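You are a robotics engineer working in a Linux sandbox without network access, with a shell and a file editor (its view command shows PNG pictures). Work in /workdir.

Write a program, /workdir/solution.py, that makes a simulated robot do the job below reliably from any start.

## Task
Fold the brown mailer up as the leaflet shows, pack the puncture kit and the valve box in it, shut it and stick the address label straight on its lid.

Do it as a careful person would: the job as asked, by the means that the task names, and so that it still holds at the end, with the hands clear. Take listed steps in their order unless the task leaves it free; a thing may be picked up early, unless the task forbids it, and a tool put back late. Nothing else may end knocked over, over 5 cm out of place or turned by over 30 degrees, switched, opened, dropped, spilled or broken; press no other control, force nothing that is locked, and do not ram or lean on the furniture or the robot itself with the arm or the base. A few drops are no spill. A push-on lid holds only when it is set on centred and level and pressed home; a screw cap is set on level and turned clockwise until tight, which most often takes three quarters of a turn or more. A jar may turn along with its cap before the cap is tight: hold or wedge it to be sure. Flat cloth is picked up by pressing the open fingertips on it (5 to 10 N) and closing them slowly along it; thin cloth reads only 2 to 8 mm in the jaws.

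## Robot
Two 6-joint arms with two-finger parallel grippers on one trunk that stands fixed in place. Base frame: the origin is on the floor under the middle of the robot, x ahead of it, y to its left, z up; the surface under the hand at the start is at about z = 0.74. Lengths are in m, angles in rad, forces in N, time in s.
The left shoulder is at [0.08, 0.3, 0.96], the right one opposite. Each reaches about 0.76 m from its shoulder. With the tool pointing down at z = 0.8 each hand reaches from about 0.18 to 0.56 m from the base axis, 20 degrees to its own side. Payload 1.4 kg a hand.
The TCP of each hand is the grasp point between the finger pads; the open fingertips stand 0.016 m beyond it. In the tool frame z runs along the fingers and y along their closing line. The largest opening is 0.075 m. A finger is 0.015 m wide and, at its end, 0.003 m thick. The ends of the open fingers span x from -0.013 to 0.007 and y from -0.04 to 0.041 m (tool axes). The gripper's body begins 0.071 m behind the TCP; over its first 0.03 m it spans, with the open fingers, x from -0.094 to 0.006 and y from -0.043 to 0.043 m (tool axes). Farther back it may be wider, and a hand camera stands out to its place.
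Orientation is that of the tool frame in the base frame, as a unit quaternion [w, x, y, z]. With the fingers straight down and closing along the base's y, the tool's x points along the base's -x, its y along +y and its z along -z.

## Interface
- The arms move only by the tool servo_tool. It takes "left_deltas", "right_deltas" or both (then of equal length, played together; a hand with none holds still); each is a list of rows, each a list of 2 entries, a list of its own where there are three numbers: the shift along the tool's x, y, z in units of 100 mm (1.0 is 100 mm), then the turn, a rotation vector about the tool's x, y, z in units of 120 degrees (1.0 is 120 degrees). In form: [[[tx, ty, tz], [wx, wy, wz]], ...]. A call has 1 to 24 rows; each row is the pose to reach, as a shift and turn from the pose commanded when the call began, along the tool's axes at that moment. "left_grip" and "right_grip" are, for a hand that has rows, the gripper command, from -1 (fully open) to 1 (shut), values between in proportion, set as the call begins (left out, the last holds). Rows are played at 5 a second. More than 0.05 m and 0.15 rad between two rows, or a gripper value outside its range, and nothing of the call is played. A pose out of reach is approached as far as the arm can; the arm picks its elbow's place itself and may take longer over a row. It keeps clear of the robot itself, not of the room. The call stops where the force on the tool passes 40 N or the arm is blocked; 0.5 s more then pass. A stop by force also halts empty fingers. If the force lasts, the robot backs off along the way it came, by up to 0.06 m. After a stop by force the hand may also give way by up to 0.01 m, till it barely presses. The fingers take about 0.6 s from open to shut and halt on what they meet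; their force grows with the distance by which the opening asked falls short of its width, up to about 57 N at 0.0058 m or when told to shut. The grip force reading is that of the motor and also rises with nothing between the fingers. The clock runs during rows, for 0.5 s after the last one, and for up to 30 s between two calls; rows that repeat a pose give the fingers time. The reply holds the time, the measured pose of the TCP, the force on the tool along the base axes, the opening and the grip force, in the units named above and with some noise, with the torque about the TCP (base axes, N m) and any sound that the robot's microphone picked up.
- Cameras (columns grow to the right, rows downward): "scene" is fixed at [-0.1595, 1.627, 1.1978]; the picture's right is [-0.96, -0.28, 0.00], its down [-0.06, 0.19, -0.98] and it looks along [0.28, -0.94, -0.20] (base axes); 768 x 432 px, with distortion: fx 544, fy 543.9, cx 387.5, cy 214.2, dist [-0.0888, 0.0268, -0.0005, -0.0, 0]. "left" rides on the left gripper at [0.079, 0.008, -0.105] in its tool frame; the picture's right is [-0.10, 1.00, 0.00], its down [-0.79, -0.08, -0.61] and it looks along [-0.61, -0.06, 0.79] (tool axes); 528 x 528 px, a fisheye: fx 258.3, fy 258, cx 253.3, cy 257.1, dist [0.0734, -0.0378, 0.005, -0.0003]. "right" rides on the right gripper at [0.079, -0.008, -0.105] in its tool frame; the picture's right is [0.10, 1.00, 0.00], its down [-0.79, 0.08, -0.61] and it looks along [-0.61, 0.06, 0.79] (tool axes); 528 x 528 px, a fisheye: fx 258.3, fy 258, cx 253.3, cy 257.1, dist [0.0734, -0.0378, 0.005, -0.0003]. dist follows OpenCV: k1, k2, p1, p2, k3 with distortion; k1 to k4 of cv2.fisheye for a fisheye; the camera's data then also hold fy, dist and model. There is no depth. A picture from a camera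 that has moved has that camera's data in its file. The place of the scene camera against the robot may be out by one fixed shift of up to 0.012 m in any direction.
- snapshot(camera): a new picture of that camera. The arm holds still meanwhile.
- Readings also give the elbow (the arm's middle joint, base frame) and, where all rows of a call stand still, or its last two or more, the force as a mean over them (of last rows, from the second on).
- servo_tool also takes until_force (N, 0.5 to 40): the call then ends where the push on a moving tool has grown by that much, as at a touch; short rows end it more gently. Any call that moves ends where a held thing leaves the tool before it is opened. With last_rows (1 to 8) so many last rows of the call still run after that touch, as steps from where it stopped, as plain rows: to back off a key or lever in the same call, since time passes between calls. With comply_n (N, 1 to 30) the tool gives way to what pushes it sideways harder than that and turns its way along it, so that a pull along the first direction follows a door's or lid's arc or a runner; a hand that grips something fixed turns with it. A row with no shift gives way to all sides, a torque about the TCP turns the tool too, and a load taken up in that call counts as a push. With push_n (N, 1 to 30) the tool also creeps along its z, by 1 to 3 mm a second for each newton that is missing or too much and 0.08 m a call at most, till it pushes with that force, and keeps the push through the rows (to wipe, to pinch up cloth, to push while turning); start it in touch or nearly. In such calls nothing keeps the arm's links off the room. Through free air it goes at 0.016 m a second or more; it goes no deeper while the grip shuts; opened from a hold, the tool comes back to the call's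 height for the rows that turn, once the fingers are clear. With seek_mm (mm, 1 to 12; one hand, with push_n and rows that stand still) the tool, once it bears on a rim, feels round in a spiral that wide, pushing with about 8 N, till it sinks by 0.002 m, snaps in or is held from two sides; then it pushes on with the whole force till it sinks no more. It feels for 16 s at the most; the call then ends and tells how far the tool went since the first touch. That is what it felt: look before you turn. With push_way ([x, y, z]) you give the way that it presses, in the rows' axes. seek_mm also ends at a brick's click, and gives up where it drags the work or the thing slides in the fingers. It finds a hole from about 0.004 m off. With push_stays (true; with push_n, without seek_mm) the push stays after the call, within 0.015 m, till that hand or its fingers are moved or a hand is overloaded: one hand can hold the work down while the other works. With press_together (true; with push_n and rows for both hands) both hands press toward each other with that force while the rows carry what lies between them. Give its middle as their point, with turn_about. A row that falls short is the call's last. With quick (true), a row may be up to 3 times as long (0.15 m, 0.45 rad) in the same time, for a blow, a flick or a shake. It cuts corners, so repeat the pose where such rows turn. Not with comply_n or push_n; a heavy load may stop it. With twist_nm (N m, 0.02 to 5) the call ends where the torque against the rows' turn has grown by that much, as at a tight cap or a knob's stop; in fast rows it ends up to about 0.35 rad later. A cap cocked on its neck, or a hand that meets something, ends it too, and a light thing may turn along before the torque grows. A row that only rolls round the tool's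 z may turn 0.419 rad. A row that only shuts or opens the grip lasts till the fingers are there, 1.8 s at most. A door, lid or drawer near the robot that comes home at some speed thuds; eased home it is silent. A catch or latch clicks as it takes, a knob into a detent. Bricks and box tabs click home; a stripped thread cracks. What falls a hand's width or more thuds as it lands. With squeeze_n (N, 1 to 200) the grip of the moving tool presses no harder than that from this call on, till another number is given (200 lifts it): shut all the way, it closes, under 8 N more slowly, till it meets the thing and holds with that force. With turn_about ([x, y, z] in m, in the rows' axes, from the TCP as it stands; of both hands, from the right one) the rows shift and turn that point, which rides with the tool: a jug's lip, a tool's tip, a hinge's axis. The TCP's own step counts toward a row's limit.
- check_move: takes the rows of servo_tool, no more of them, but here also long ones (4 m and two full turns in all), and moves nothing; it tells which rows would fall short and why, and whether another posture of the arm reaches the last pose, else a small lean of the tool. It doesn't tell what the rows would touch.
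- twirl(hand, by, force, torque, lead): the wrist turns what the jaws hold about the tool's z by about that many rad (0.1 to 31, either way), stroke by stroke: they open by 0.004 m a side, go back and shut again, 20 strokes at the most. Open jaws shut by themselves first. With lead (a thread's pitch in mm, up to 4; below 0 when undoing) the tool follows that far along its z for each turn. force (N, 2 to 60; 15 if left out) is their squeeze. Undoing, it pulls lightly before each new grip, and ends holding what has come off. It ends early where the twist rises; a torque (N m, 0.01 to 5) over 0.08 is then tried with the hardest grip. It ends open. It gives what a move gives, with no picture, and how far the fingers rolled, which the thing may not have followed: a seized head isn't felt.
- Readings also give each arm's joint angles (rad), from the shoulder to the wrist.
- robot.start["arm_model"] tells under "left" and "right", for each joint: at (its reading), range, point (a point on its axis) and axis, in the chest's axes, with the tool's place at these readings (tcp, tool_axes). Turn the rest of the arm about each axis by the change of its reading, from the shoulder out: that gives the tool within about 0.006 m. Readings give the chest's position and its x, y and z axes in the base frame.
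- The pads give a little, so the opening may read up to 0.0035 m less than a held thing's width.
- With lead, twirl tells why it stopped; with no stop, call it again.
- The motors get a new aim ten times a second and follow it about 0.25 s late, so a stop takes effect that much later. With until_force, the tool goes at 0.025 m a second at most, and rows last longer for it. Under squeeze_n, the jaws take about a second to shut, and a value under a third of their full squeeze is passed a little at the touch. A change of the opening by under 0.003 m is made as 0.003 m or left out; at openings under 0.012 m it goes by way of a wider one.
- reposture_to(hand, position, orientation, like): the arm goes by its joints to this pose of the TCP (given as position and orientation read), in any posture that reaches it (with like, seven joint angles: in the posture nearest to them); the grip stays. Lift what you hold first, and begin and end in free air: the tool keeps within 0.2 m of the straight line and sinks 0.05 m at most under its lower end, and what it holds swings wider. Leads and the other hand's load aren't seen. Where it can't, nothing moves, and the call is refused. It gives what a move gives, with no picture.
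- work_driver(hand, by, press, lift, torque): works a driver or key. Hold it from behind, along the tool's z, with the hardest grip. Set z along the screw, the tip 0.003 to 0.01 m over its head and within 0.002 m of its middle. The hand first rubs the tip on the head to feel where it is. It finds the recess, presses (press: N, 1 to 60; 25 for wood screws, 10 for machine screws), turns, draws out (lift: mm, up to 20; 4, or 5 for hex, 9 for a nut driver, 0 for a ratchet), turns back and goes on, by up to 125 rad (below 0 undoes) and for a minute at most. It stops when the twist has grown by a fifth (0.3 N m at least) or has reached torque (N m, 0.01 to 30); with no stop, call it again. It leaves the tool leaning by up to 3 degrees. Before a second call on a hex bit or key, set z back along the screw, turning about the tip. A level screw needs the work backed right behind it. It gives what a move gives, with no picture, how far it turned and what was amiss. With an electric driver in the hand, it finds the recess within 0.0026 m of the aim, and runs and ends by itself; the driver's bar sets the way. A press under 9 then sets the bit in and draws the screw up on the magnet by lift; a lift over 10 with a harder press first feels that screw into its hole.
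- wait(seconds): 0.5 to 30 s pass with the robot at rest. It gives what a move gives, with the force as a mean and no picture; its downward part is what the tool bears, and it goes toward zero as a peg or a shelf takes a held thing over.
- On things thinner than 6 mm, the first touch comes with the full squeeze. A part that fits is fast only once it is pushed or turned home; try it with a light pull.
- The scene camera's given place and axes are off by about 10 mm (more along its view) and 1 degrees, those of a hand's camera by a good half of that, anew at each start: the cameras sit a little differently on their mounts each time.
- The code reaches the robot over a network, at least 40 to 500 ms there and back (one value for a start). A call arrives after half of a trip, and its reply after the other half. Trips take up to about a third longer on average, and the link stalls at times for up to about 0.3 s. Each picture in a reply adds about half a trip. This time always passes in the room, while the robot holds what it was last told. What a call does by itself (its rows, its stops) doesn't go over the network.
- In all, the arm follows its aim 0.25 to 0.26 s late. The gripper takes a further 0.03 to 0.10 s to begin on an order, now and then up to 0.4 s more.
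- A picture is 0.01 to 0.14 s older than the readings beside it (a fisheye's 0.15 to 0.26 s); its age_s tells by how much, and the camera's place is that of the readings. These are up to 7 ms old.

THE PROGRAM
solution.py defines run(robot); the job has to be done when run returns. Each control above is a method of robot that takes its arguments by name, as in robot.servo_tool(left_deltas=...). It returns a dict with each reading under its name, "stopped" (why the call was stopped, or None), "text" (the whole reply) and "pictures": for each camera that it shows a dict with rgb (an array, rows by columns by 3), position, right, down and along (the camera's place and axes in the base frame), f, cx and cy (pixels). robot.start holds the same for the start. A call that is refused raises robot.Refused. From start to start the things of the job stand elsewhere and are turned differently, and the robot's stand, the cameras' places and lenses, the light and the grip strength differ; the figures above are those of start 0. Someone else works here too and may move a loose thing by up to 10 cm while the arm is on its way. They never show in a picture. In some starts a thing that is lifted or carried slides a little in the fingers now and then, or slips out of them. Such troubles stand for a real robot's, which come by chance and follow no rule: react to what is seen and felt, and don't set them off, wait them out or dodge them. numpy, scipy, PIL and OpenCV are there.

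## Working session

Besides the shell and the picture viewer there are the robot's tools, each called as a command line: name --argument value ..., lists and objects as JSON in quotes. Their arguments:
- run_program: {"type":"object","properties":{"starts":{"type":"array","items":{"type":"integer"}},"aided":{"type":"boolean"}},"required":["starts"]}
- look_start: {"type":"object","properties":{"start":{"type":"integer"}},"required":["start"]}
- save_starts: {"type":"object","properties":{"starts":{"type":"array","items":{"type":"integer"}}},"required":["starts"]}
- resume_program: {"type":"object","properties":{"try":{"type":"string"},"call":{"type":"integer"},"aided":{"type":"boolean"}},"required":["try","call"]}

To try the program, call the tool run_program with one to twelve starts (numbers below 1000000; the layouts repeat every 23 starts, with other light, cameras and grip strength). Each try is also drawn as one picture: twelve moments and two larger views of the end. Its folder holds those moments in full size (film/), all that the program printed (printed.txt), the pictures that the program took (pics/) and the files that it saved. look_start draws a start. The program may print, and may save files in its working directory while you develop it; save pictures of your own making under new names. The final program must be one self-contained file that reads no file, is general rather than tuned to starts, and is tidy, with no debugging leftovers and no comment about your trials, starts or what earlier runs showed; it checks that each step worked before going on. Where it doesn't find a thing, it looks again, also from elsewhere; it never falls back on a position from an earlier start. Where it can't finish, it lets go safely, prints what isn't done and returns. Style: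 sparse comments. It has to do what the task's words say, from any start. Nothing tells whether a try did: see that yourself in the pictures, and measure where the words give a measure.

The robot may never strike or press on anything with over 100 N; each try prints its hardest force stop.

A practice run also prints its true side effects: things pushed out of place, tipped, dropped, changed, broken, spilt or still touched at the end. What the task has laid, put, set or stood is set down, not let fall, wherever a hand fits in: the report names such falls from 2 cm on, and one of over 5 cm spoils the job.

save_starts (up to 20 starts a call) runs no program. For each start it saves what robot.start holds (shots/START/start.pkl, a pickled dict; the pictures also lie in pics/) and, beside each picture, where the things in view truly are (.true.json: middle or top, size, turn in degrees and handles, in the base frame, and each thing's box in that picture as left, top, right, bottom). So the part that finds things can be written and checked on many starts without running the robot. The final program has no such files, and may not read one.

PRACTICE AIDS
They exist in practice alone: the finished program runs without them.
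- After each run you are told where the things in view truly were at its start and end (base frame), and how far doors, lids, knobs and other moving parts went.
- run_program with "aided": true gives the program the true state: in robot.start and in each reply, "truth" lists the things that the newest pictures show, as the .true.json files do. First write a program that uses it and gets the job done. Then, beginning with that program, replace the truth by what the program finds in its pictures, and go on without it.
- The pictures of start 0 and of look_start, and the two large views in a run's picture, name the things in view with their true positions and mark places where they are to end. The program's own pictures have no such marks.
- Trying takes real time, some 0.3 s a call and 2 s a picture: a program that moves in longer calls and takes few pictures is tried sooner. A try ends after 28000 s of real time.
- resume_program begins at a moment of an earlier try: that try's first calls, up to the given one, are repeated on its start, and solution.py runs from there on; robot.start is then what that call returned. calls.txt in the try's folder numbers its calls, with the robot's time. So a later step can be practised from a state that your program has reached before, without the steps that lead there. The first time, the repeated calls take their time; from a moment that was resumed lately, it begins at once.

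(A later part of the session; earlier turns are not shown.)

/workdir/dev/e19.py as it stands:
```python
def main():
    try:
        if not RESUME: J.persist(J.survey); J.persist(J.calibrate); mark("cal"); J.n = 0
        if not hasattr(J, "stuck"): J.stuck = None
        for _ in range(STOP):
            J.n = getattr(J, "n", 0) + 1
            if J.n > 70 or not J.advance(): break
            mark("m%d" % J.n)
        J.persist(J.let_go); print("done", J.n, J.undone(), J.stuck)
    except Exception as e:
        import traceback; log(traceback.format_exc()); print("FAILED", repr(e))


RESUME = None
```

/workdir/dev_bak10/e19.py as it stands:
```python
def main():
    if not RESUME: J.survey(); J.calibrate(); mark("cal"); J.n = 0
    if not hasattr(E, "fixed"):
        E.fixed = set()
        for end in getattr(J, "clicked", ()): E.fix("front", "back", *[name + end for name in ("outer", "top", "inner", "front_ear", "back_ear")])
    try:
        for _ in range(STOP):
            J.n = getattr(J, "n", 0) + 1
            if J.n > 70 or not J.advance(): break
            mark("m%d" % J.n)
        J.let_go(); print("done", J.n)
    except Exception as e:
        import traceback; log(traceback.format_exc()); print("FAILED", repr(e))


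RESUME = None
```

```bash
cd /workdir/dev; wc -l p*.py x_common.py e19.py; cat p1_arm.py
```

```text
    53 p0_dev.py
   391 p1_arm.py
   509 p2_eyes.py
   233 p3_room.py
   228 p4_plan.py
   802 p5_steps.py
   136 p6_survey.py
   402 p7_job.py
    15 pics.py
    58 x_common.py
    14 e19.py
  2841 total
"""Fold the mailer, pack it, shut it and label it."""
import re
from collections import Counter, namedtuple
from contextlib import suppress
from copy import copy
from functools import cached_property, partial
from heapq import heappop, heappush
from itertools import product

import cv2
import numpy as np
from scipy.ndimage import map_coordinates
from scipy.optimize import minimize
from scipy.sparse import coo_matrix
from scipy.sparse.csgraph import dijkstra
from scipy.spatial.transform import Rotation

MM = 1e-3
TABLE = 0.74
HANDS = ("left", "right")
UP = np.array([0.0, 0.0, 1.0])
DOWN = np.diag([-1.0, 1.0, -1.0])
SLACK = np.zeros((2, 3))


class Snag(Exception):
    """A move didn't go as planned."""


class Moved(Snag):
    """A thing is no longer where the plan had it."""


class Missing(Snag):
    """A thing has to be looked for."""


class GiveUp(Exception):
    """The job can't be finished."""


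def vec(*a):
    return np.array(a, float)


def norm(v):
    return np.linalg.norm(v, axis=-1)


def unit(v):
    return v / np.maximum(norm(v), 1e-12)[..., None]


def about(k, angle):
    """Rotation matrices about axis k, for one angle or an array of them."""
    i, j = (k + 1) % 3, (k + 2) % 3
    R = np.zeros(np.shape(angle) + (3, 3))
    R[..., k, k] = 1
    R[..., i, i] = R[..., j, j] = np.cos(angle)
    R[..., j, i] = np.sin(angle)
    R[..., i, j] = -R[..., j, i]
    return R


rx, ry, rz = (partial(about, k) for k in range(3))


def apply(R, v):
    return (R @ v[..., None])[..., 0]


def rot(w):
    return cv2.Rodrigues(np.asarray(w, float))[0]


def rotvec(R):
    return Rotation.from_matrix(R).as_rotvec()


rad, deg = np.radians, np.degrees


def polar(angle):
    return vec(np.cos(rad(angle)), np.sin(rad(angle)))


def wrench(force, at=(0, 0, 0)):
    """A force, and its torque about the point from which at is measured."""
    return np.array([force, np.cross(at, force)], float)


def tool(heading=0.0, pitch=0.0, lean=0.0):
    """Fingers down, the gripper's bulge toward heading; pitch swings the fingertips that way, lean to its left."""
    return rz(rad(heading)) @ rx(rad(lean)) @ ry(-rad(pitch)) @ DOWN


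# ---------------------------------------------------------------- arms

UPPER, FORE, BEND, WRIST = 0.264, 0.25224, 0.24017, 0.0739
TIP = vec(0, 0, 0.016)
HAND = vec(0.044, 0, 0.1666) + TIP
LOW = vec(-2.58, -1.535, 0.035, -1.535, 0.035, -2.059)
HIGH = vec(3.02, 2.059, 3.054, 1.535, 3.106, 2.059)
STIFFNESS = vec(80, 80, 80, 14, 20, 10)
# The give beyond the motors, which the readings don't show.
FLEX = vec(1.3, 1.3, 2, 13, 15, 10) * 1e-3
FRICTION = vec(4.2, 12, 10, 6.5, 5.5, 6) * 1e-3
# Per arm: joint offsets, sag, backlash, camera shift, camera turn.
CAL_MEAN = np.r_[np.zeros(6), FLEX, 3e-3, 1e-3, 1e-3, 3e-3, 2e-3, 7e-3, np.zeros(6)]
CAL_SD = np.r_[[0.03] * 6, 1e-5, 1e-3, 2e-3, 8e-3, 0.01, 6e-3, [2e-3] * 5, 3e-3, [3.5e-3] * 3, [7e-3] * 3]


def foot(side):
    return vec(0.06, 0.3 * side, 0.96)


def chain(side, q):
    """A point on each joint's axis, the axes, and the tool's orientation; side is 1 (left) or -1 (right)."""
    Z = rz(-side * q[..., 0])
    shoulder = foot(side) + 0.02 * Z[..., 0]
    elbow = shoulder + UPPER * (Z @ ry(q[..., 1]))[..., 2]
    knuckle = elbow + FORE * (Z @ ry(q[..., 1] + q[..., 2] - BEND))[..., 2]
    A = Z @ ry(q[..., 1] + q[..., 2] + q[..., 3])
    wrist = knuckle + WRIST * A[..., 2]
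    R = A @ rx(-side * (q[..., 4] - np.pi / 2)) @ rz(-side * q[..., 5])
    points = np.stack([shoulder - 0.02 * Z[..., 0], shoulder, elbow, knuckle, wrist, wrist], -2)
    return points, np.stack([-side * Z[..., 2], Z[..., 1], Z[..., 1], Z[..., 1], -side * A[..., 0], -side * R[..., 2]], -2), R


def forward(side, q):
    """Fingertip pose for joint angles q."""
    points, _, R = chain(side, q)
    return points[..., 5, :] + R @ HAND, R


def inverse(side, tip, R):
    """Joint angles for a fingertip pose; the elbow is left straight where it is out of reach."""
    w = tip - R @ HAND - foot(side)
    heading = np.arctan2(w[..., 1], w[..., 0])
    B = rz(-heading) @ R
    c = np.arctan2(B[..., 0, 2], B[..., 2, 2]) % (2 * np.pi)
    C = ry(-c) @ B
    r, z = norm(w[..., :2]) - 0.02 - WRIST * np.sin(c), w[..., 2] - WRIST * np.cos(c)
    e = np.arccos(np.clip((r * r + z * z - UPPER ** 2 - FORE ** 2) / (2 * UPPER * FORE), -1, 1))
    a = np.arctan2(r, z) - np.arctan2(FORE * np.sin(e), UPPER + FORE * np.cos(e))
    return np.stack([-side * heading, a, e + BEND, c - a - e - BEND,
                     np.pi / 2 - side * np.arctan2(-C[..., 1, 2], C[..., 2, 2]),
                     -side * np.arctan2(-C[..., 0, 1], C[..., 0, 0])], -1)


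def leeway(q):
    """How far the joints are from their stops and the elbow from straight, in rad."""
    return np.minimum(np.minimum(q - LOW, HIGH - q).min(-1), (q[..., 2] - BEND) / 4 - 0.02)


def joint_axes(side, q):
    return chain(side, q)[:2]


def jacobian(side, q, point):
    points, axes = joint_axes(side, q)
    return np.cross(axes, point - points).T


def joint_loads(side, q, push):
    points, axes, R = chain(side, q)
    lever = (points[..., 5, :] + R @ HAND)[..., None, :] - points
    return (axes * (np.cross(lever, push[..., :1, :]) + push[..., 1:, :])).sum(-1)


def gravity_torque(side, q):
    points, axes = joint_axes(side, q)
    tip, R = forward(side, q)
    centres = [(points[k] + points[k + 1]) / 2 for k in (1, 2, 3)] + [points[4], tip + R @ vec(-0.044, 0, -0.126)]
    torque = np.zeros(6)
    for k, (mass, centre) in enumerate(zip((1.47, 0.98, 0.47, 0.4, 0.8), centres)):
        torque[:k + 2] += 9.81 * mass * np.cross(axes, centre - points)[:k + 2, 2]
    return torque


class Arm:
    def __init__(self, name, start):
        self.name, self.side = name, 1 if name == "left" else -1
        self.cal = CAL_MEAN.copy()
        self.way = np.zeros(6)
        self.bias = np.zeros(6)
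        self.lead = np.zeros(6)
        self.push, self.load = SLACK, np.zeros(6)
        self.grip, self.adrift = -1.0, False
        # Points of what the hand carries, in its axes, and the pose at which it took that up.
        self.cargo = self.taken = None
        model, picture = start["arm_model"][name], start["pictures"][name]
        R = Rotation.from_matrix(np.array(model["tool_axes"]).T).as_matrix()
        tip = np.array(model["tcp"]) + vec(0, 0, 0.96) + R @ TIP
        self.command = tip, R
        self.q = inverse(self.side, tip, R)
        self.aim = self.command
        view = View(picture)
        self.mount = R.T @ (view.p - tip), R.T @ view.R
        self.read(start)

    def read(self, reply):
        q = np.array(reply[self.name + "_joint angles"])[[0, 1, 3, 4, 5, 6]]
        tip, R = forward(self.side, q)
        tcp = tip - R @ TIP
        J = jacobian(self.side, q, tcp)
        q = q + J.T @ np.linalg.solve(J @ J.T + 0.02 * np.eye(3), np.array(reply[self.name + "_position"]) - tcp)
        step = q - self.q
        self.way = np.clip(self.way + np.where(np.abs(step) > 0.0015, step / 0.005, 0), -1, 1)
        self.q = q
        self.gap, self.squeeze = reply[self.name + "_finger_gap"], reply[self.name + "_grasp_force"]
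        self.force = np.array(reply[self.name + "_force"])  # DEV

    def slack(self, q, way, cal=None):
        """True joint angles less those read."""
        cal = self.cal if cal is None else cal
        return cal[:6] - cal[6:12] * gravity_torque(self.side, q) - cal[12:18] * way

    @property
    def pose(self):
        return forward(self.side, self.q + self.slack(self.q, self.way) - FLEX * self.load)

    @property
    def tip(self):
        return self.pose[0]

    def joints_for(self, tip, R):
        q = inverse(self.side, tip, R)
        if leeway(q) < -0.019:
            raise Snag(f"the {self.name} hand can't reach {np.round(tip, 3)}")
        return q - self.slack(q, 0)

    def commands(self, poses, pushes):
        """Commanded poses that make the soft, sticky joints follow the given true poses."""
        wanted = [self.joints_for(*self.aim)] + [self.joints_for(*pose) for pose in poses]
        out = []
        for k, (pose, push) in enumerate(zip(poses, pushes), 1):
            self.lead = np.clip(self.lead + (wanted[k] - wanted[k - 1]) / 0.001, -1, 1)
            self.load = joint_loads(self.side, wanted[k], push)
            q = wanted[k] + self.lead * (0.9 * FRICTION + self.cal[12:18]) + self.bias + self.load * (1 / STIFFNESS + FLEX)
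            out.append(np.clip(q, LOW + 0.004, HIGH - 0.004))
        self.aim, self.push = poses[-1], pushes[-1]
        return [forward(self.side, q) for q in out]

    def rows(self, commands):
        tip0, R0 = self.command
        tcp0 = tip0 - R0 @ TIP
        return [[list(R0.T @ (tip - R @ TIP - tcp0) / 0.1), list(rotvec(R0.T @ R) / rad(120))] for tip, R in commands]

    def relax(self):
        """Aim at where the hand is."""
        self.push, self.load, self.lead = SLACK, np.zeros(6), np.zeros(6)
        self.aim = self.pose

    def lose_command(self):
        """After a call that was cut short, the command lies about where the arm is."""
        self.command, self.adrift = forward(self.side, self.q), True

    def shortfall(self, way):
        """The further force along way that would bring the fingertip to its aim."""
        give = ((jacobian(self.side, self.q, self.aim[0]).T @ way) ** 2 / STIFFNESS).sum()
        return (self.aim[0] - self.tip) @ way / give

    def miss(self):
        """Joint angles still to go to the aim."""
        return self.joints_for(*self.aim) + self.cal[12:18] * self.way - self.q


def resample(tracks, speed, rest=1):
    """Equal-length tracks of (tip, R, push) waypoints, cut into rows that ease in and out."""
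    spans = np.full(len(tracks[0]) - 1, 1e-3)
    for track in tracks:
        for k, (a, b) in enumerate(zip(track, track[1:])):
            spans[k] = max(spans[k], norm(b[0] - a[0]) / (speed / 5), norm(rotvec(a[1].T @ b[1])) / min(speed + 0.03, 0.11),
                           norm(b[2] - a[2]) @ vec(0.4, 5))
    marks = np.r_[0, np.cumsum(spans)]
    ramp = min(speed / 0.03, marks[-1] ** 0.5)
    count = int(np.ceil(marks[-1] + ramp))
    pace = np.minimum(1, np.minimum(np.arange(count) + 1, count - np.arange(count)) / (ramp + 1))
    along = np.r_[np.cumsum(pace) / pace.sum() * marks[-1], [marks[-1]] * rest]
    out = []
    for track in tracks:
        rows = []
        for s in along:
            k = min(np.searchsorted(marks, s, side="right") - 1, len(spans) - 1)
            t, a, b = (s - marks[k]) / spans[k], track[k], track[k + 1]
            rows.append((a[0] + t * (b[0] - a[0]), a[1] @ rot(t * rotvec(a[1].T @ b[1])), a[2] + t * (b[2] - a[2])))
        out.append(rows)
    return out


class Body:
    """Both arms, moved in true fingertip poses."""

    def __init__(self, robot):
        self.robot = robot
        self.left, self.right = self.arms = [Arm(name, robot.start) for name in HANDS]
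        self.reply, self.clicks = robot.start, 0

    def take(self, reply):
        for arm in self.arms:
            arm.read(reply)
        self.reply = self.hear(reply)

    def hear(self, reply):
        self.clicks += reply.get("text", "").count("click")
        return reply

    def play(self, paths, speed=0.12, grips=None, rest=1, **options):
        """paths: arm -> waypoints (tip, R[, push]); a push is the wrench that the fingertip is to exert."""
        arms = list(paths)
        tracks = [[(*arm.aim, arm.push)] + [(w[0], w[1], w[2] if len(w) > 2 else SLACK) for w in paths[arm]]
                  for arm in arms]
        commands = {arm: arm.commands([r[:2] for r in rows], [r[2] for r in rows])
                    for arm, rows in zip(arms, resample(tracks, speed, rest))}
        for arm, grip in (grips or {}).items():
            arm.grip = float(np.clip(grip, -1, 1))
        return self.send(commands, **options)

    def send(self, commands, again=3, strict=True, **options):
        count = len(next(iter(commands.values())))
        for part in np.array_split(np.arange(count), -(-count // 24)):
            call = dict(options)
            for arm, poses in commands.items():
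                call[arm.name + "_deltas"] = arm.rows([poses[k] for k in part])
                call[arm.name + "_grip"] = arm.grip
                arm.command = poses[part[-1]]
            try:
                self.take(self.robot.servo_tool(**call))
                stopped = self.reply["stopped"]
            except self.robot.Refused as refusal:
                stopped = f"refused: {refusal}"
            trace(self, list(commands))  # DEV
            row = re.search(r"row (\d+).*left the tool", stopped or "")
            if row and again and all(arm.cargo is None for arm in self.arms):
                return self.send(self.rejoin(commands, part[min(int(row[1]), len(part)) - 1]), again - 1, strict, **options)
            if stopped:
                for arm in self.arms:
                    arm.lose_command()
                    arm.relax()
                raise Snag(stopped)
            short = re.findall(r"short by ([\d.]+) m and ([\d.]+) rad", self.reply["text"])
            if strict and any(float(shift) > 0.015 or float(turn) > 0.12 for shift, turn in short):
                self.send(self.bridge({arm: forward(arm.side, arm.q) for arm in commands}), strict=False)
                for arm in commands:
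                    arm.relax()
                raise Snag("out of reach")

    def bridge(self, goals):
        """Rows that lead each arm's command to its goal."""
        tracks = resample([[(*arm.command, SLACK), (*goal, SLACK)] for arm, goal in goals.items()], 0.06, 0)
        return {arm: [row[:2] for row in rows] for arm, rows in zip(goals, tracks)}

    def rejoin(self, commands, row):
        """A stop has reset both arms' commands: the rows that lead back to them and go on from the given one."""
        rest = {arm: commands[arm][row:] if arm in commands else [arm.command] for arm in self.arms}
        for arm in self.arms:
            arm.lose_command()
        back, count = self.bridge({arm: rows[0] for arm, rows in rest.items()}), max(map(len, rest.values()))
        return {arm: back[arm] + (rest[arm] * count)[:count] for arm in self.arms}

    def resync(self, arm):
        """In free air: make the robot's commanded pose the one that is reckoned with here."""
        tip, R = arm.command = forward(arm.side, arm.q)
        with suppress(self.robot.Refused):
            self.take(self.robot.reposture_to(hand=arm.name, position=list(tip - R @ TIP), like=self.reply[arm.name + "_joint angles"],
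                                              orientation=list(np.roll(Rotation.from_matrix(R).as_quat(), 1))))
        arm.aim, arm.bias, arm.adrift = arm.pose, np.zeros(6), False

    def settle(self, *arms, within=2.5 * MM, tries=2):
        """In free air: nudge each joint on through its friction till the fingertip is at its aim."""
        for _ in range(tries):
            commands = {}
            for arm in arms:
                if norm(arm.tip - arm.aim[0]) < within:
                    continue
                miss = arm.miss()
                moving = np.abs(miss) > 0.0012
                onward = moving & (np.sign(miss) == np.sign(arm.lead))
                arm.bias = np.clip(arm.bias + np.where(onward, 0.8, 0.4 * moving) * miss, -0.012, 0.012)
                arm.lead = np.where(moving, np.sign(miss), arm.lead)
                commands[arm] = arm.commands([arm.aim], [arm.push]) * 2
            if not commands:
                break
            self.send(commands)

    def rebase(self, arm, cal):
        """A new calibration; the aim is renamed so that the arm stays put."""
        q = arm.joints_for(*arm.aim)
        arm.cal = cal
        arm.aim = forward(arm.side, q + arm.slack(q, 0))
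```

```bash
cd /workdir/dev; cat p3_room.py p4_plan.py
```

```text
# ---------------------------------------------------------------- keeping clear

# Balls (x, y, z, radius) in mm from the fingertip, in the tool's axes.
FINGER_BALLS = vec((0, 2, -4, 4), (0, 3, -15, 6), (-10, 3, -22, 6), (-2, 6, -32, 8), (-20, 5, -36, 7), (-4, 10, -50, 10),
                   (-22, 9, -52, 9), (-40, 6, -50, 8), (-6, 13, -72, 13), (-30, 13, -72, 13), (-55, 10, -70, 11),
                   (-72, 8, -72, 9), (-87, 6, -76, 7))
BODY_BALLS = vec(*[(x, y, -102, 16) for x in (-79, -56, -32, -9) for y in (-28, 0, 28)],
                 (0, 0, -141, 11), (30, 0, -139, 13), (60, 0, -137, 14), (91, 0, -135, 22),
                 (-44, 0, -135, 29), (-44, 0, -160, 29), (-44, 0, -185, 29))
RADII = np.r_[FINGER_BALLS[:, 3], FINGER_BALLS[:, 3], BODY_BALLS[:, 3], 31, 31, 30, 40, [38] * 5, 50, 30, 20] * MM
FINGERS = 2 * len(FINGER_BALLS)
LINK = np.arange(len(RADII)) >= FINGERS + len(BODY_BALLS) - 4
# The robot keeps its own links farther apart than it does its hands.
KEEP_OFF = np.r_[0.009 * LINK[:-3], 0.02, 0.025, 0.03]
WIDE = 0.075


def hand_balls(tip, R, gap):
    finger = FINGER_BALLS[:, :3] * MM
    local = np.vstack([finger, finger * vec(1, -1, 1), BODY_BALLS[:, :3] * MM])
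    local = local + np.multiply.outer(gap, np.outer(np.repeat([0.5, -0.5, 0], [len(finger)] * 2 + [len(BODY_BALLS)]), (0, 1, 0)))
    return tip[..., None, :] + local @ np.swapaxes(R, -1, -2)


def balls(side, q, gap):
    """Centres of the balls that cover a hand and its forearm."""
    points, axes, R = chain(side, q)
    shoulder, elbow, knuckle, wrist = (points[..., k, None, :] for k in (1, 2, 3, 4))
    motor = wrist + side * axes[..., 4, None, :] * vec([0.04], [0.068]) + 0.1 * (knuckle - wrist)
    bow = np.cross(axes[..., 2, None, :], elbow - knuckle) * vec(0, 0.03, 0.06, 0.06, 0.06, 0.04, 0)[:, None]
    return np.concatenate([hand_balls(points[..., 5, :] + R @ HAND, R, gap), motor, (wrist + knuckle) / 2,
                           knuckle + (elbow - knuckle) * np.linspace(0, 1, 7)[:, None] + bow,
                           elbow + (shoulder - elbow) * vec([0.25], [0.5])], -2)


class Block:
    """An upright box."""

    def __init__(self, x, y, yaw, size, floor=TABLE):
        self.centre, self.yaw, self.half = vec(x, y, floor + size[2] / 2), yaw, vec(*size) / 2

    def distance(self, points):
        return norm(np.maximum(np.abs((points - self.centre) @ rz(self.yaw)) - self.half, 0))

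    @property
    def pose(self):
        return np.r_[self.centre[:2], self.yaw]

    def silhouette(self, eye):
        """Points on the outline as seen from eye, in the block's axes, and the way that each edge runs."""
        facing = (eye - self.centre) @ rz(self.yaw) * vec([1], [-1]) > self.half
        points, ways = [], []
        for k, a, b in product(range(3), (0, 1), (0, 1)):
            i, j = (k + 1) % 3, (k + 2) % 3
            if facing[a, i] != facing[b, j]:
                for t in np.linspace(-0.85, 0.85, int(self.half[k] / (2 * MM))):
                    points.append(np.roll((t, 1 - 2 * a, 1 - 2 * b), k) * self.half)
                    ways.append(np.eye(3)[k])
        return np.array(points), np.array(ways)

    def trace(self, view, image, least, reaches=(26, 16, 10, 6, 4, 3), height_sd=1.5 * MM):
        """Move the block so that its outline lies where the image falls off. Gives the share of it that matches."""
        start = np.r_[self.centre, self.yaw]
        x, info = start.copy(), np.diag(vec(0.03, 0.03, height_sd, 0.5) ** -2)
        for reach in reaches:
            local, ways = self.silhouette(view.p)

            def pixels(x, ahead=0):
                return view.project(x[:3] + (local + ahead * ways) @ rz(-x[3]))

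            normal = unit((pixels(x, MM) - pixels(x)) @ rz(1.571)[:2, :2])
            normal *= np.sign(((pixels(x) - view.project(x[:3])) * normal).sum(1))[:, None]
            steps = np.arange(-reach - 2, reach + 2.1, 0.5)
            line = view.sample(image, pixels(x)[:, None] + normal[:, None] * steps[None, :, None])
            score = (line[:, 1:-5] - line[:, 5:-1]) / 2 + (line[:, :-6] - line[:, 6:]) / 2
            offset, height = peak(score * np.exp(-0.5 * (steps[3:-3] / (1.5 * reach)) ** 2), steps[3:-3])
            target = pixels(x) + normal * offset[:, None]
            seen = view.inside(pixels(x))
            for _ in range(3):
                error = ((pixels(x) - target) * normal).sum(1)
                J = np.transpose([((pixels(x + d) - target) * normal).sum(1) - error for d in np.eye(4) * 1e-5]) / 1e-5
                weight = seen * (height > least) / (1 + (4 * error / reach) ** 2) / (reach / 2) ** 2
                x -= np.linalg.solve(info + J.T @ (J * weight[:, None]), info @ (x - start) + J.T @ (weight * error))
            self.centre, self.yaw = x[:3].copy(), x[3]
        return np.sum(seen & (height > least) & (np.abs(error) < 1 + 1.2 * MM * norm(J[:, :3]))) / max(seen.sum(), 0.7 * len(seen))

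    def outline(self, inset=0):
        corners = vec((1, 1, 0), (-1, 1, 0), (-1, -1, 0), (1, -1, 0)) * (self.half - inset)
        edges = [np.linspace(a, b, int(norm(b - a) / 0.015) + 2) for a, b in zip(corners, np.roll(corners, 1, 0))]
        return self.centre + np.vstack(edges) @ rz(-self.yaw)

    def frame(self):
        return np.vstack([self.outline() + level * self.half * UP for level in (-1, 0, 1)])


SHELF = Block(0, 0, 0, (0.3, 0.84, 0.063), 0.83)
SHELF_MARGIN = 0.022


def card_distance(shape, points, without=()):
    best = np.full(points.shape[:-1], np.inf)
    for k, name in enumerate(NAMES):
        if name not in without:
            local = (points - shape.t[k]) @ shape.R[k]
            best = np.minimum(best, np.hypot(np.maximum(beyond_outline(k, local[..., :2]), 0), local[..., 2]))
    return best - CARD / 2 * MM


def apart(a, b):
    """Least room between two arms' balls; b may hold several poses."""
    pad = RADII + KEEP_OFF
    b = b.reshape(-1, 3)
    squares = (a * a).sum(-1)[..., None] + (b * b).sum(-1) - 2 * a @ b.T
    return (np.sqrt(np.maximum(squares, 0)) - pad[:, None] - np.resize(pad, len(b))).min((-1, -2))


class Room:
    """What the arms must stay clear of, and ways round it."""
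    # By how much chance may sway the choice among plans, so that one that has failed isn't made again.
    whim, chance = 0, np.random.default_rng(0)

    def __init__(self, body, eyes):
        self.body, self.eyes = body, eyes
        self.blocks = {}
        self.table = Block(0.5, 0, 0, (0.7, 1, 0))

    def without(self, *names):
        room = copy(self)
        room.blocks = {name: block for name, block in self.blocks.items() if name not in names}
        return room

    def swayed(self, scores):
        return scores - self.whim * self.chance.random(np.shape(scores))

    def on_table(self, points):
        """How far the points are inside the table's edge."""
        return (self.table.half - np.abs((points - self.table.centre) @ rz(self.table.yaw)))[..., :2].min(-1)

    def set_off(self, view, hide=True):
        """Mark where the view has bare table behind the mailer, and what other things may hide."""
        view.backdrop = np.zeros_like(view.clear)
        cv2.fillPoly(view.backdrop, [np.int32(view.project(self.table.outline(0.015)))], 1)
        for name, block in [("shelf", SHELF), *self.blocks.items()]:
            view.paint(view.clear if hide and name in ("shelf", "feeder") else view.backdrop, block.frame())
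        return view

    def other(self, arm):
        return self.body.arms[arm.side > 0]

    def standing(self, arm):
        return balls(arm.side, np.array([inverse(arm.side, *pose) for pose in (arm.aim, arm.command)]), arm.gap)

    def free(self, centres):
        """Room between the balls and everything but the mailer, the other arm and, for fingers, the table."""
        room = SHELF.distance(centres) - SHELF_MARGIN
        room[..., FINGERS:] = np.minimum(room, centres[..., 2] - TABLE)[..., FINGERS:]
        room[..., 0] = np.minimum(room[..., 0], self.on_table(centres[..., 0, :]) + 0.02 + 10 * np.maximum(centres[..., 0, 2] - TABLE - 8 * MM, 0))
        for block in self.blocks.values():
            room = np.minimum(room, block.distance(centres))
        return (room - RADII).min(-1)

    def clearance(self, arm, q, gap):
        centres, shapes = balls(arm.side, q, gap), self.eyes.shapes
        near = np.min([centres[..., 2] - TABLE] + [card_distance(shape, centres) for shape in shapes], 0) - RADII
        room = [near.min(-1), self.free(centres), apart(centres, self.standing(self.other(arm)))]
        if arm.cargo is not None:
            tip, R = forward(arm.side, q)
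            points = tip[..., None, :] + arm.cargo @ np.swapaxes(R, -1, -2)
            room += [card_distance(shapes[0], points).min(-1)] + [block.distance(points).min(-1) for block in self.blocks.values()]
        return np.min(room, 0)

    def home(self, arm):
        return vec(0.27, 0.34 * arm.side, 0.97), DOWN

    def route(self, arm, goal, gap, margin=0.018, detours=0):
        """Joint angles along a short way to the goal that keeps clear; it may be tight only near its ends."""
        side, poses = arm.side, [arm.aim, goal, self.home(arm)]
        for (tip, R), length in product(poses[:2], (0.03, 0.07, 0.13, 0.22)):
            back = unit((foot(side) - tip) * vec(1, 1, 0))
            for way in (UP, -R[:, 2], unit(UP + back), unit(UP - self.eyes.shape.R[0][:, 1]), unit(vec(0, side, 0.4))):
                poses.append((tip + length * way, R))
            poses.append((tip + length * UP + 0.3 * length * back, tool(deg(np.arctan2(-back[1], -back[0])), 25)))
        nodes = np.array([inverse(side, *pose) for pose in poses])
        if detours:
            more = nodes[self.chance.integers(2, size=400)] + self.chance.normal(size=(400, 6)) * self.chance.uniform(0.05, 0.45, (400, 1))
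            nodes = np.vstack([nodes, more[self.clearance(arm, more, gap) > margin][:detours]])
        nodes = np.vstack([nodes[:2], nodes[2:][leeway(nodes[2:]) > 0.03]])
        ends = balls(side, nodes[:2], gap)
        tight = self.clearance(arm, nodes[:2], gap) - 1.5 * MM
        marks = balls(side, nodes, gap)[:, [0, FINGERS - 1, FINGERS + 15, -12]]
        lengths = norm(marks[:, None] - marks[None]).max(-1) + 0.02 * norm(nodes[:, None] - nodes[None])

        def steps(i, j):
            return nodes[i] + np.linspace(0, 1, int(lengths[i, j] / 0.008) + 2)[1:, None] * (nodes[j] - nodes[i])

        def lack(i, j):
            q = steps(i, j)
            gone = norm(balls(side, q, gap)[:, None, :FINGERS] - ends[None, :, :FINGERS]).max(-1)
            needed = np.minimum(margin, (tight + 0.12 * gone).min(1))
            return max(0, (needed - self.clearance(arm, q, gap)).max())

        queue, reached = [(0, 0, False, [0])], set()
        while True:
            _, cost, checked, way = heappop(queue)
            if way[-1] in reached:
                continue
            if not checked and len(way) > 1:
                cost += 100 * lack(*way[-2:])
                heappush(queue, (cost + lengths[way[-1], 1], cost, True, way))
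                continue
            if way[-1] == 1:
                log("   route", way, "cost %.2f" % cost, "tight", tight * 1e3, "DETOUR" * bool(detours))  # DEV
                legs = list(zip(way, way[1:]))
                if not detours and max(lack(*leg) for leg in legs) > 0.008:
                    return self.route(arm, goal, gap, margin, 40)
                return np.vstack([steps(*leg) for leg in legs])
            reached.add(way[-1])
            for j in set(range(len(nodes))) - reached:
                onward = cost + lengths[way[-1], j] + 0.02
                heappush(queue, (onward + lengths[j, 1], onward, False, way + [j]))

    def go(self, arm, tip, R, gap=None, speed=0.14):
        """Take the hand to a pose through free air, opening it to gap once it is clear of things."""
        def roomy(q):
            return np.minimum(self.clearance(arm, q, arm.gap), self.clearance(arm, q, gap)) > 0.014

        if gap is not None and abs(gap - arm.gap) > 4 * MM and not roomy(inverse(arm.side, *arm.aim)):
            way = self.route(arm, self.home(arm), arm.gap)
            self.body.play({arm: list(zip(*forward(arm.side, way[:roomy(way).argmax() + 1])))}, speed)
        way = self.route(arm, (tip, R), arm.gap if gap is None else gap)
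        self.body.play({arm: list(zip(*forward(arm.side, way)))}, speed, None if gap is None else {arm: 1 - 2 * gap / WIDE})


# ---------------------------------------------------------------- choosing how to do a step

# A fingertip pose in the mailer's frame, with the jaws' gap and the force to exert.
Key = namedtuple("Key", "tip R gap push")
Plan = namedtuple("Plan", "score step arm way seat")
TILTS = np.array([tool(*a) for a in product(range(0, 360, 30), (-20, 0, 20, 40), (-45, -30, -15, 0, 15, 30, 45))])
TURNS = np.arccos(np.clip((np.einsum("aij,bij->ab", TILTS, TILTS) - 1) / 2, -1, 1))
ENOUGH = 0.02


def stacked(keys):
    return Key(*map(np.array, zip(*keys)))


def pick(keys, index):
    return Key(*(a[index] for a in keys))


def placed(key, pose):
    """The key's fingertip pose in the room, for a mailer at pose (x, y, yaw)."""
    turn = rz(pose[..., 2])
    return apply(turn, key.tip) + pose[..., :3] * vec(1, 1, 0) + TABLE * UP, turn @ key.R


def stylus(point, R, push=(0, 0, 0)):
    """The shut fingers with their lowest corner at point (mm)."""
    corner = -6 * np.tanh(20 * R[..., 2:, 0]) * R[..., 0]
    return Key((np.asarray(point) - corner) * MM, R, 0.0, wrench(push))


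def bent(state, **angles):
    state = state.copy()
    for name, angle in angles.items():
        state[2 + INDEX[name]] = rad(angle)
    return state


def local_shape(state):
    return Shape(np.r_[0, 0, 0, state[3:]])


def from_card(centres, states, without=(), skip=0):
    """Room between balls in the mailer's frame and the card in any of the states; skip leaves the fingertips out."""
    keep = np.flatnonzero((np.arange(centres.shape[-2]) >= FINGERS) | (np.arange(centres.shape[-2]) % (FINGERS // 2) >= skip))
    points = centres[..., keep, :] + TABLE * UP
    near = np.min([card_distance(local_shape(state), points, without) for state in states], 0)
    return (np.minimum(near, points[..., 2] - TABLE) - RADII[keep]).min(-1)


def ease_at(room, arm, keys, pose):
    """The room that an arm has at the keys, and the balls that it fills; those of its links as they are commanded."""
    q = inverse(arm.side, *placed(keys, pose))
    told = q + joint_loads(arm.side, q, keys.push @ rz(-pose[..., 2])) * (1 / STIFFNESS + FLEX)
    centres, as_told = balls(arm.side, q, keys.gap), balls(arm.side, told, keys.gap)
    ease = np.minimum.reduce([0.1 * leeway(q), 0.1 * leeway(told) + 0.01, room.free(centres),
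                              (SHELF.distance(as_told) - SHELF_MARGIN - RADII).min(-1)])
    return ease, np.where(LINK[:, None], as_told, centres)


def links_from_card(centres, state, pose):
    return (card_distance(Shape(np.r_[pose[:3], state[3:]]), centres[..., LINK, :]) - RADII[LINK]).min(-1)


class Step:
    """One piece of work: the ways to go about it, the keys of each, and how the other hand may hold the mailer."""
    hold, angle, after = None, None, {}
    # The room that it wants, and poses of the mailer (x, y, yaw in degrees) near which it tends to have it.
    need, spots = 0.016, [(0.42, 0.04, -90)]

    def offer(self, ways, keys, states, merit, choices=60):
        """Keep the ways for which the mailer itself leaves most room; each key goes with a state of the mailer."""
        best = np.argsort(-merit)[:min(choices, (merit > 0).sum() + 1)]
        self.ways, self.keys, self.states, self.merit = [ways[k] for k in best], pick(keys, best), states, merit[best]

    def ease(self, room, arm, keys, pose):
        ease, centres = ease_at(room, arm, keys, pose)
        links = [links_from_card(centres[:, k], state, pose) for k, state in enumerate(self.states)]
        return np.minimum(ease, np.transpose(links)), centres

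    def candidates(self, room, arm, pose):
        ease, centres = self.ease(room, arm, self.keys, pose)
        return [(min(e, ENOUGH, m) + 0.1 * (min(e, 0.05) + m), arm, *rest)
                for e, m, *rest in zip(ease.min(1), self.merit, self.ways, centres)]

    def best(self, room, pose, least=-1):
        """The plan with most room; below least, its score is only an upper bound."""
        found = [way for arm in room.body.arms for way in self.candidates(room, arm, pose)]
        best, seats = Plan(-1, self, None, None, None), {}
        for score, arm, way, worker in sorted([(room.swayed(f[0]), *f[1:]) for f in found], key=lambda f: -f[0])[:10]:
            seat = None
            if self.hold and score > max(best.score, least):
                if arm not in seats:
                    seats[arm] = self.hold.seats(room, room.other(arm), pose, self.states[::2])
                some, ease, centres = seats[arm]
                ease = room.swayed(np.min([ease] + [apart(centres, pose) for pose in worker], 0))
                seat = self.hold.ways[some[ease.argmax()]]
                score = min(score, min(ease.max(), ENOUGH) + 0.2 * ease.max())
            if score > best.score:
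                best = Plan(score, self, arm, way, seat)
        return best

    def perform(self, job, arm, way, seat):
        holder = job.room.other(arm)
        job.park(arm if self.hold else holder)
        if self.hold:
            self.hold.take(job, holder, seat)
        self.do(job, arm, way, seat)
        job.eyes.expect(10, **self.after)
        if self.hold:
            job.park(arm)
            self.hold.release(job, holder, seat)


class Either:
    """Steps that do the same; whichever has most room is taken."""

    def __init__(self, *steps):
        self.steps, self.need, self.spots = steps, steps[0].need, steps[0].spots

    def best(self, room, pose, least=-1):
        return max((step.best(room, pose, least) for step in self.steps), key=lambda plan: plan.score)


class Hold(Step):
    """Ways for a hand to keep the mailer in place; the last key of each is the one that is held."""

    def seats(self, room, arm, pose, states):
        ease, centres = ease_at(room, arm, self.keys, pose)
        ease = np.minimum(ease.min(1), self.merit)
        some = np.argsort(-ease)[:250]
        links = [links_from_card(centres[some, -1], state, pose) for state in states]
        return some, np.min([ease[some]] + links, 0), centres[some, -1]


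# ---------------------------------------------------------------- where to put the mailer

GRID = np.stack(np.meshgrid(np.arange(0.27, 0.64, 0.015), np.arange(-0.245, 0.36, 0.015), rad(np.arange(-180, 180, 7.5)),
                            indexing="ij"), -1)


def wrap(angle):
    return (angle + np.pi) % (2 * np.pi) - np.pi


def between(a, b, count):
    step = b - a
    step[2] = wrap(step[2])
    return a + np.linspace(0, 1, count)[:, None] * step


def travel(a, b):
    return norm((b - a)[..., :2]) + 0.15 * np.abs(wrap((b - a)[..., 2]))


def lack_of_room(steps, room, pose, enough=np.inf):
    """By how much the tightest of the steps falls short; the reckoning ends once that passes enough."""
    lack = -np.inf
    for step in steps:
        if lack < enough:
            lack = max(lack, step.need - step.best(room, pose, step.need - enough).score)
    return lack


class Floor:
    """The poses to which the mailer, folded as it is, can be slid without meeting anything."""

    def __init__(self, room, state):
        self.room, self.start = room, state[:3]
        shape, outside = local_shape(state), np.ones((400, 400), np.uint8)
        for R, t, outline in zip(shape.R, shape.t, OUTLINES):
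            cv2.fillConvexPoly(outside, np.int32(np.round((outline @ R[:2, :2].T + t[:2]) / (2 * MM) + 200)), 0)
        self.field = cv2.distanceTransform(outside, cv2.DIST_L2, 5) * 2 * MM
        self.feet = vec(*product((-0.083, 0.083), (-0.062, 0.062), [0]), shape.at("back", 0, 116) * vec(1, 1, 0))
        self.things = np.vstack([block.outline() for block in room.blocks.values()] + [vec(0.1, 0, 0)])
        self.poses = np.vstack([GRID.reshape(-1, 3), self.start])
        clear = np.concatenate([self.clearance(part) for part in np.array_split(self.poses, 20)])
        index = np.arange(len(self.poses) - 1).reshape(GRID.shape[:3])
        near = np.flatnonzero(travel(self.start, self.poses) < 0.03)
        pairs = [(index[1:], index[:-1]), (index[:, 1:], index[:, :-1]), (index, np.roll(index, 1, 2)),
                 (near, np.full_like(near, len(self.poses) - 1))]
        a, b = (np.concatenate([pair[k].ravel() for pair in pairs]) for k in (0, 1))
        tight = np.minimum(clear[a], clear[b])
        a, b, tight = (v[tight > min(0.012, clear[-1] - 2 * MM)] for v in (a, b, tight))
        cost = (travel(self.poses[a], self.poses[b]) + 1e-6) * (1 + 200 * np.maximum(0.025 - tight, 0))
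        self.cost, self.before = dijkstra(coo_matrix((cost, (a, b)), (len(clear),) * 2), False, len(clear) - 1, True)
        self.cost[:-1][clear[:-1] < 0.014] = np.inf

    def distance(self, poses, points):
        """From the card, with the mailer at each pose, to the nearest of the points."""
        local = (points - poses[..., None, :]) @ rz(poses[..., 2])
        cells = np.clip(np.round(local[..., :2] / (2 * MM) + 200).astype(int), 0, 399)
        return self.field[cells[..., 1], cells[..., 0]].min(-1)

    def clearance(self, poses):
        feet = self.feet @ rz(-poses[..., 2]) + poses[..., None, :]
        return np.minimum(self.distance(poses, self.things), self.room.on_table(feet).min(-1) + 0.01)

    def way_to(self, goal):
        """Poses along a way to the goal, in as few straight slides as may be."""
        stops = [np.where(np.isfinite(self.cost), travel(goal, self.poses), np.inf).argmin()]
        while self.before[stops[-1]] >= 0:
            stops.append(self.before[stops[-1]])
        stops, way = self.poses[stops], [self.start]
        while len(stops) > 1:
            for k, stop in enumerate(stops[:-1]):
                leg = between(way[-1], stop, int(travel(way[-1], stop) / 0.008) + 2)
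                if self.clearance(leg).min() > min(self.clearance(stops[k:]).min(), 0.025) - 3 * MM:
                    break
            way, stops = way + list(leg[1:]), stops[:k + 1]
        return np.array(way)

    def place_for(self, steps):
        """A pose at which the steps have room, or the roomiest found; poses near one that fails are tried late."""
        spots = np.array(steps[0].spots) * (1, 1, rad(1))
        doubt = 0.3 * self.cost + travel(self.poses[:, None], spots).min(1)
        best = lack_of_room(steps, self.room, self.start), self.start
        for tries in range(150):
            k = doubt.argmin()
            if best[0] <= max(tries - 25, 0) * 0.08 * MM or not np.isfinite(doubt[k]):
                break
            lack = lack_of_room(steps, self.room, self.poses[k], best[0])
            log("    try", self.poses[k] * (1e3, 1e3, deg(1)), "lack %.1f" % (lack * 1e3))  # DEV
            if lack < max(best[0] - MM, 1e-9):
                best = lack, self.poses[k]
            doubt += (0.02 + 5 * min(lack, 0.02)) * np.exp(-(travel(self.poses, self.poses[k]) / 0.05) ** 2)
        return best[1]
```

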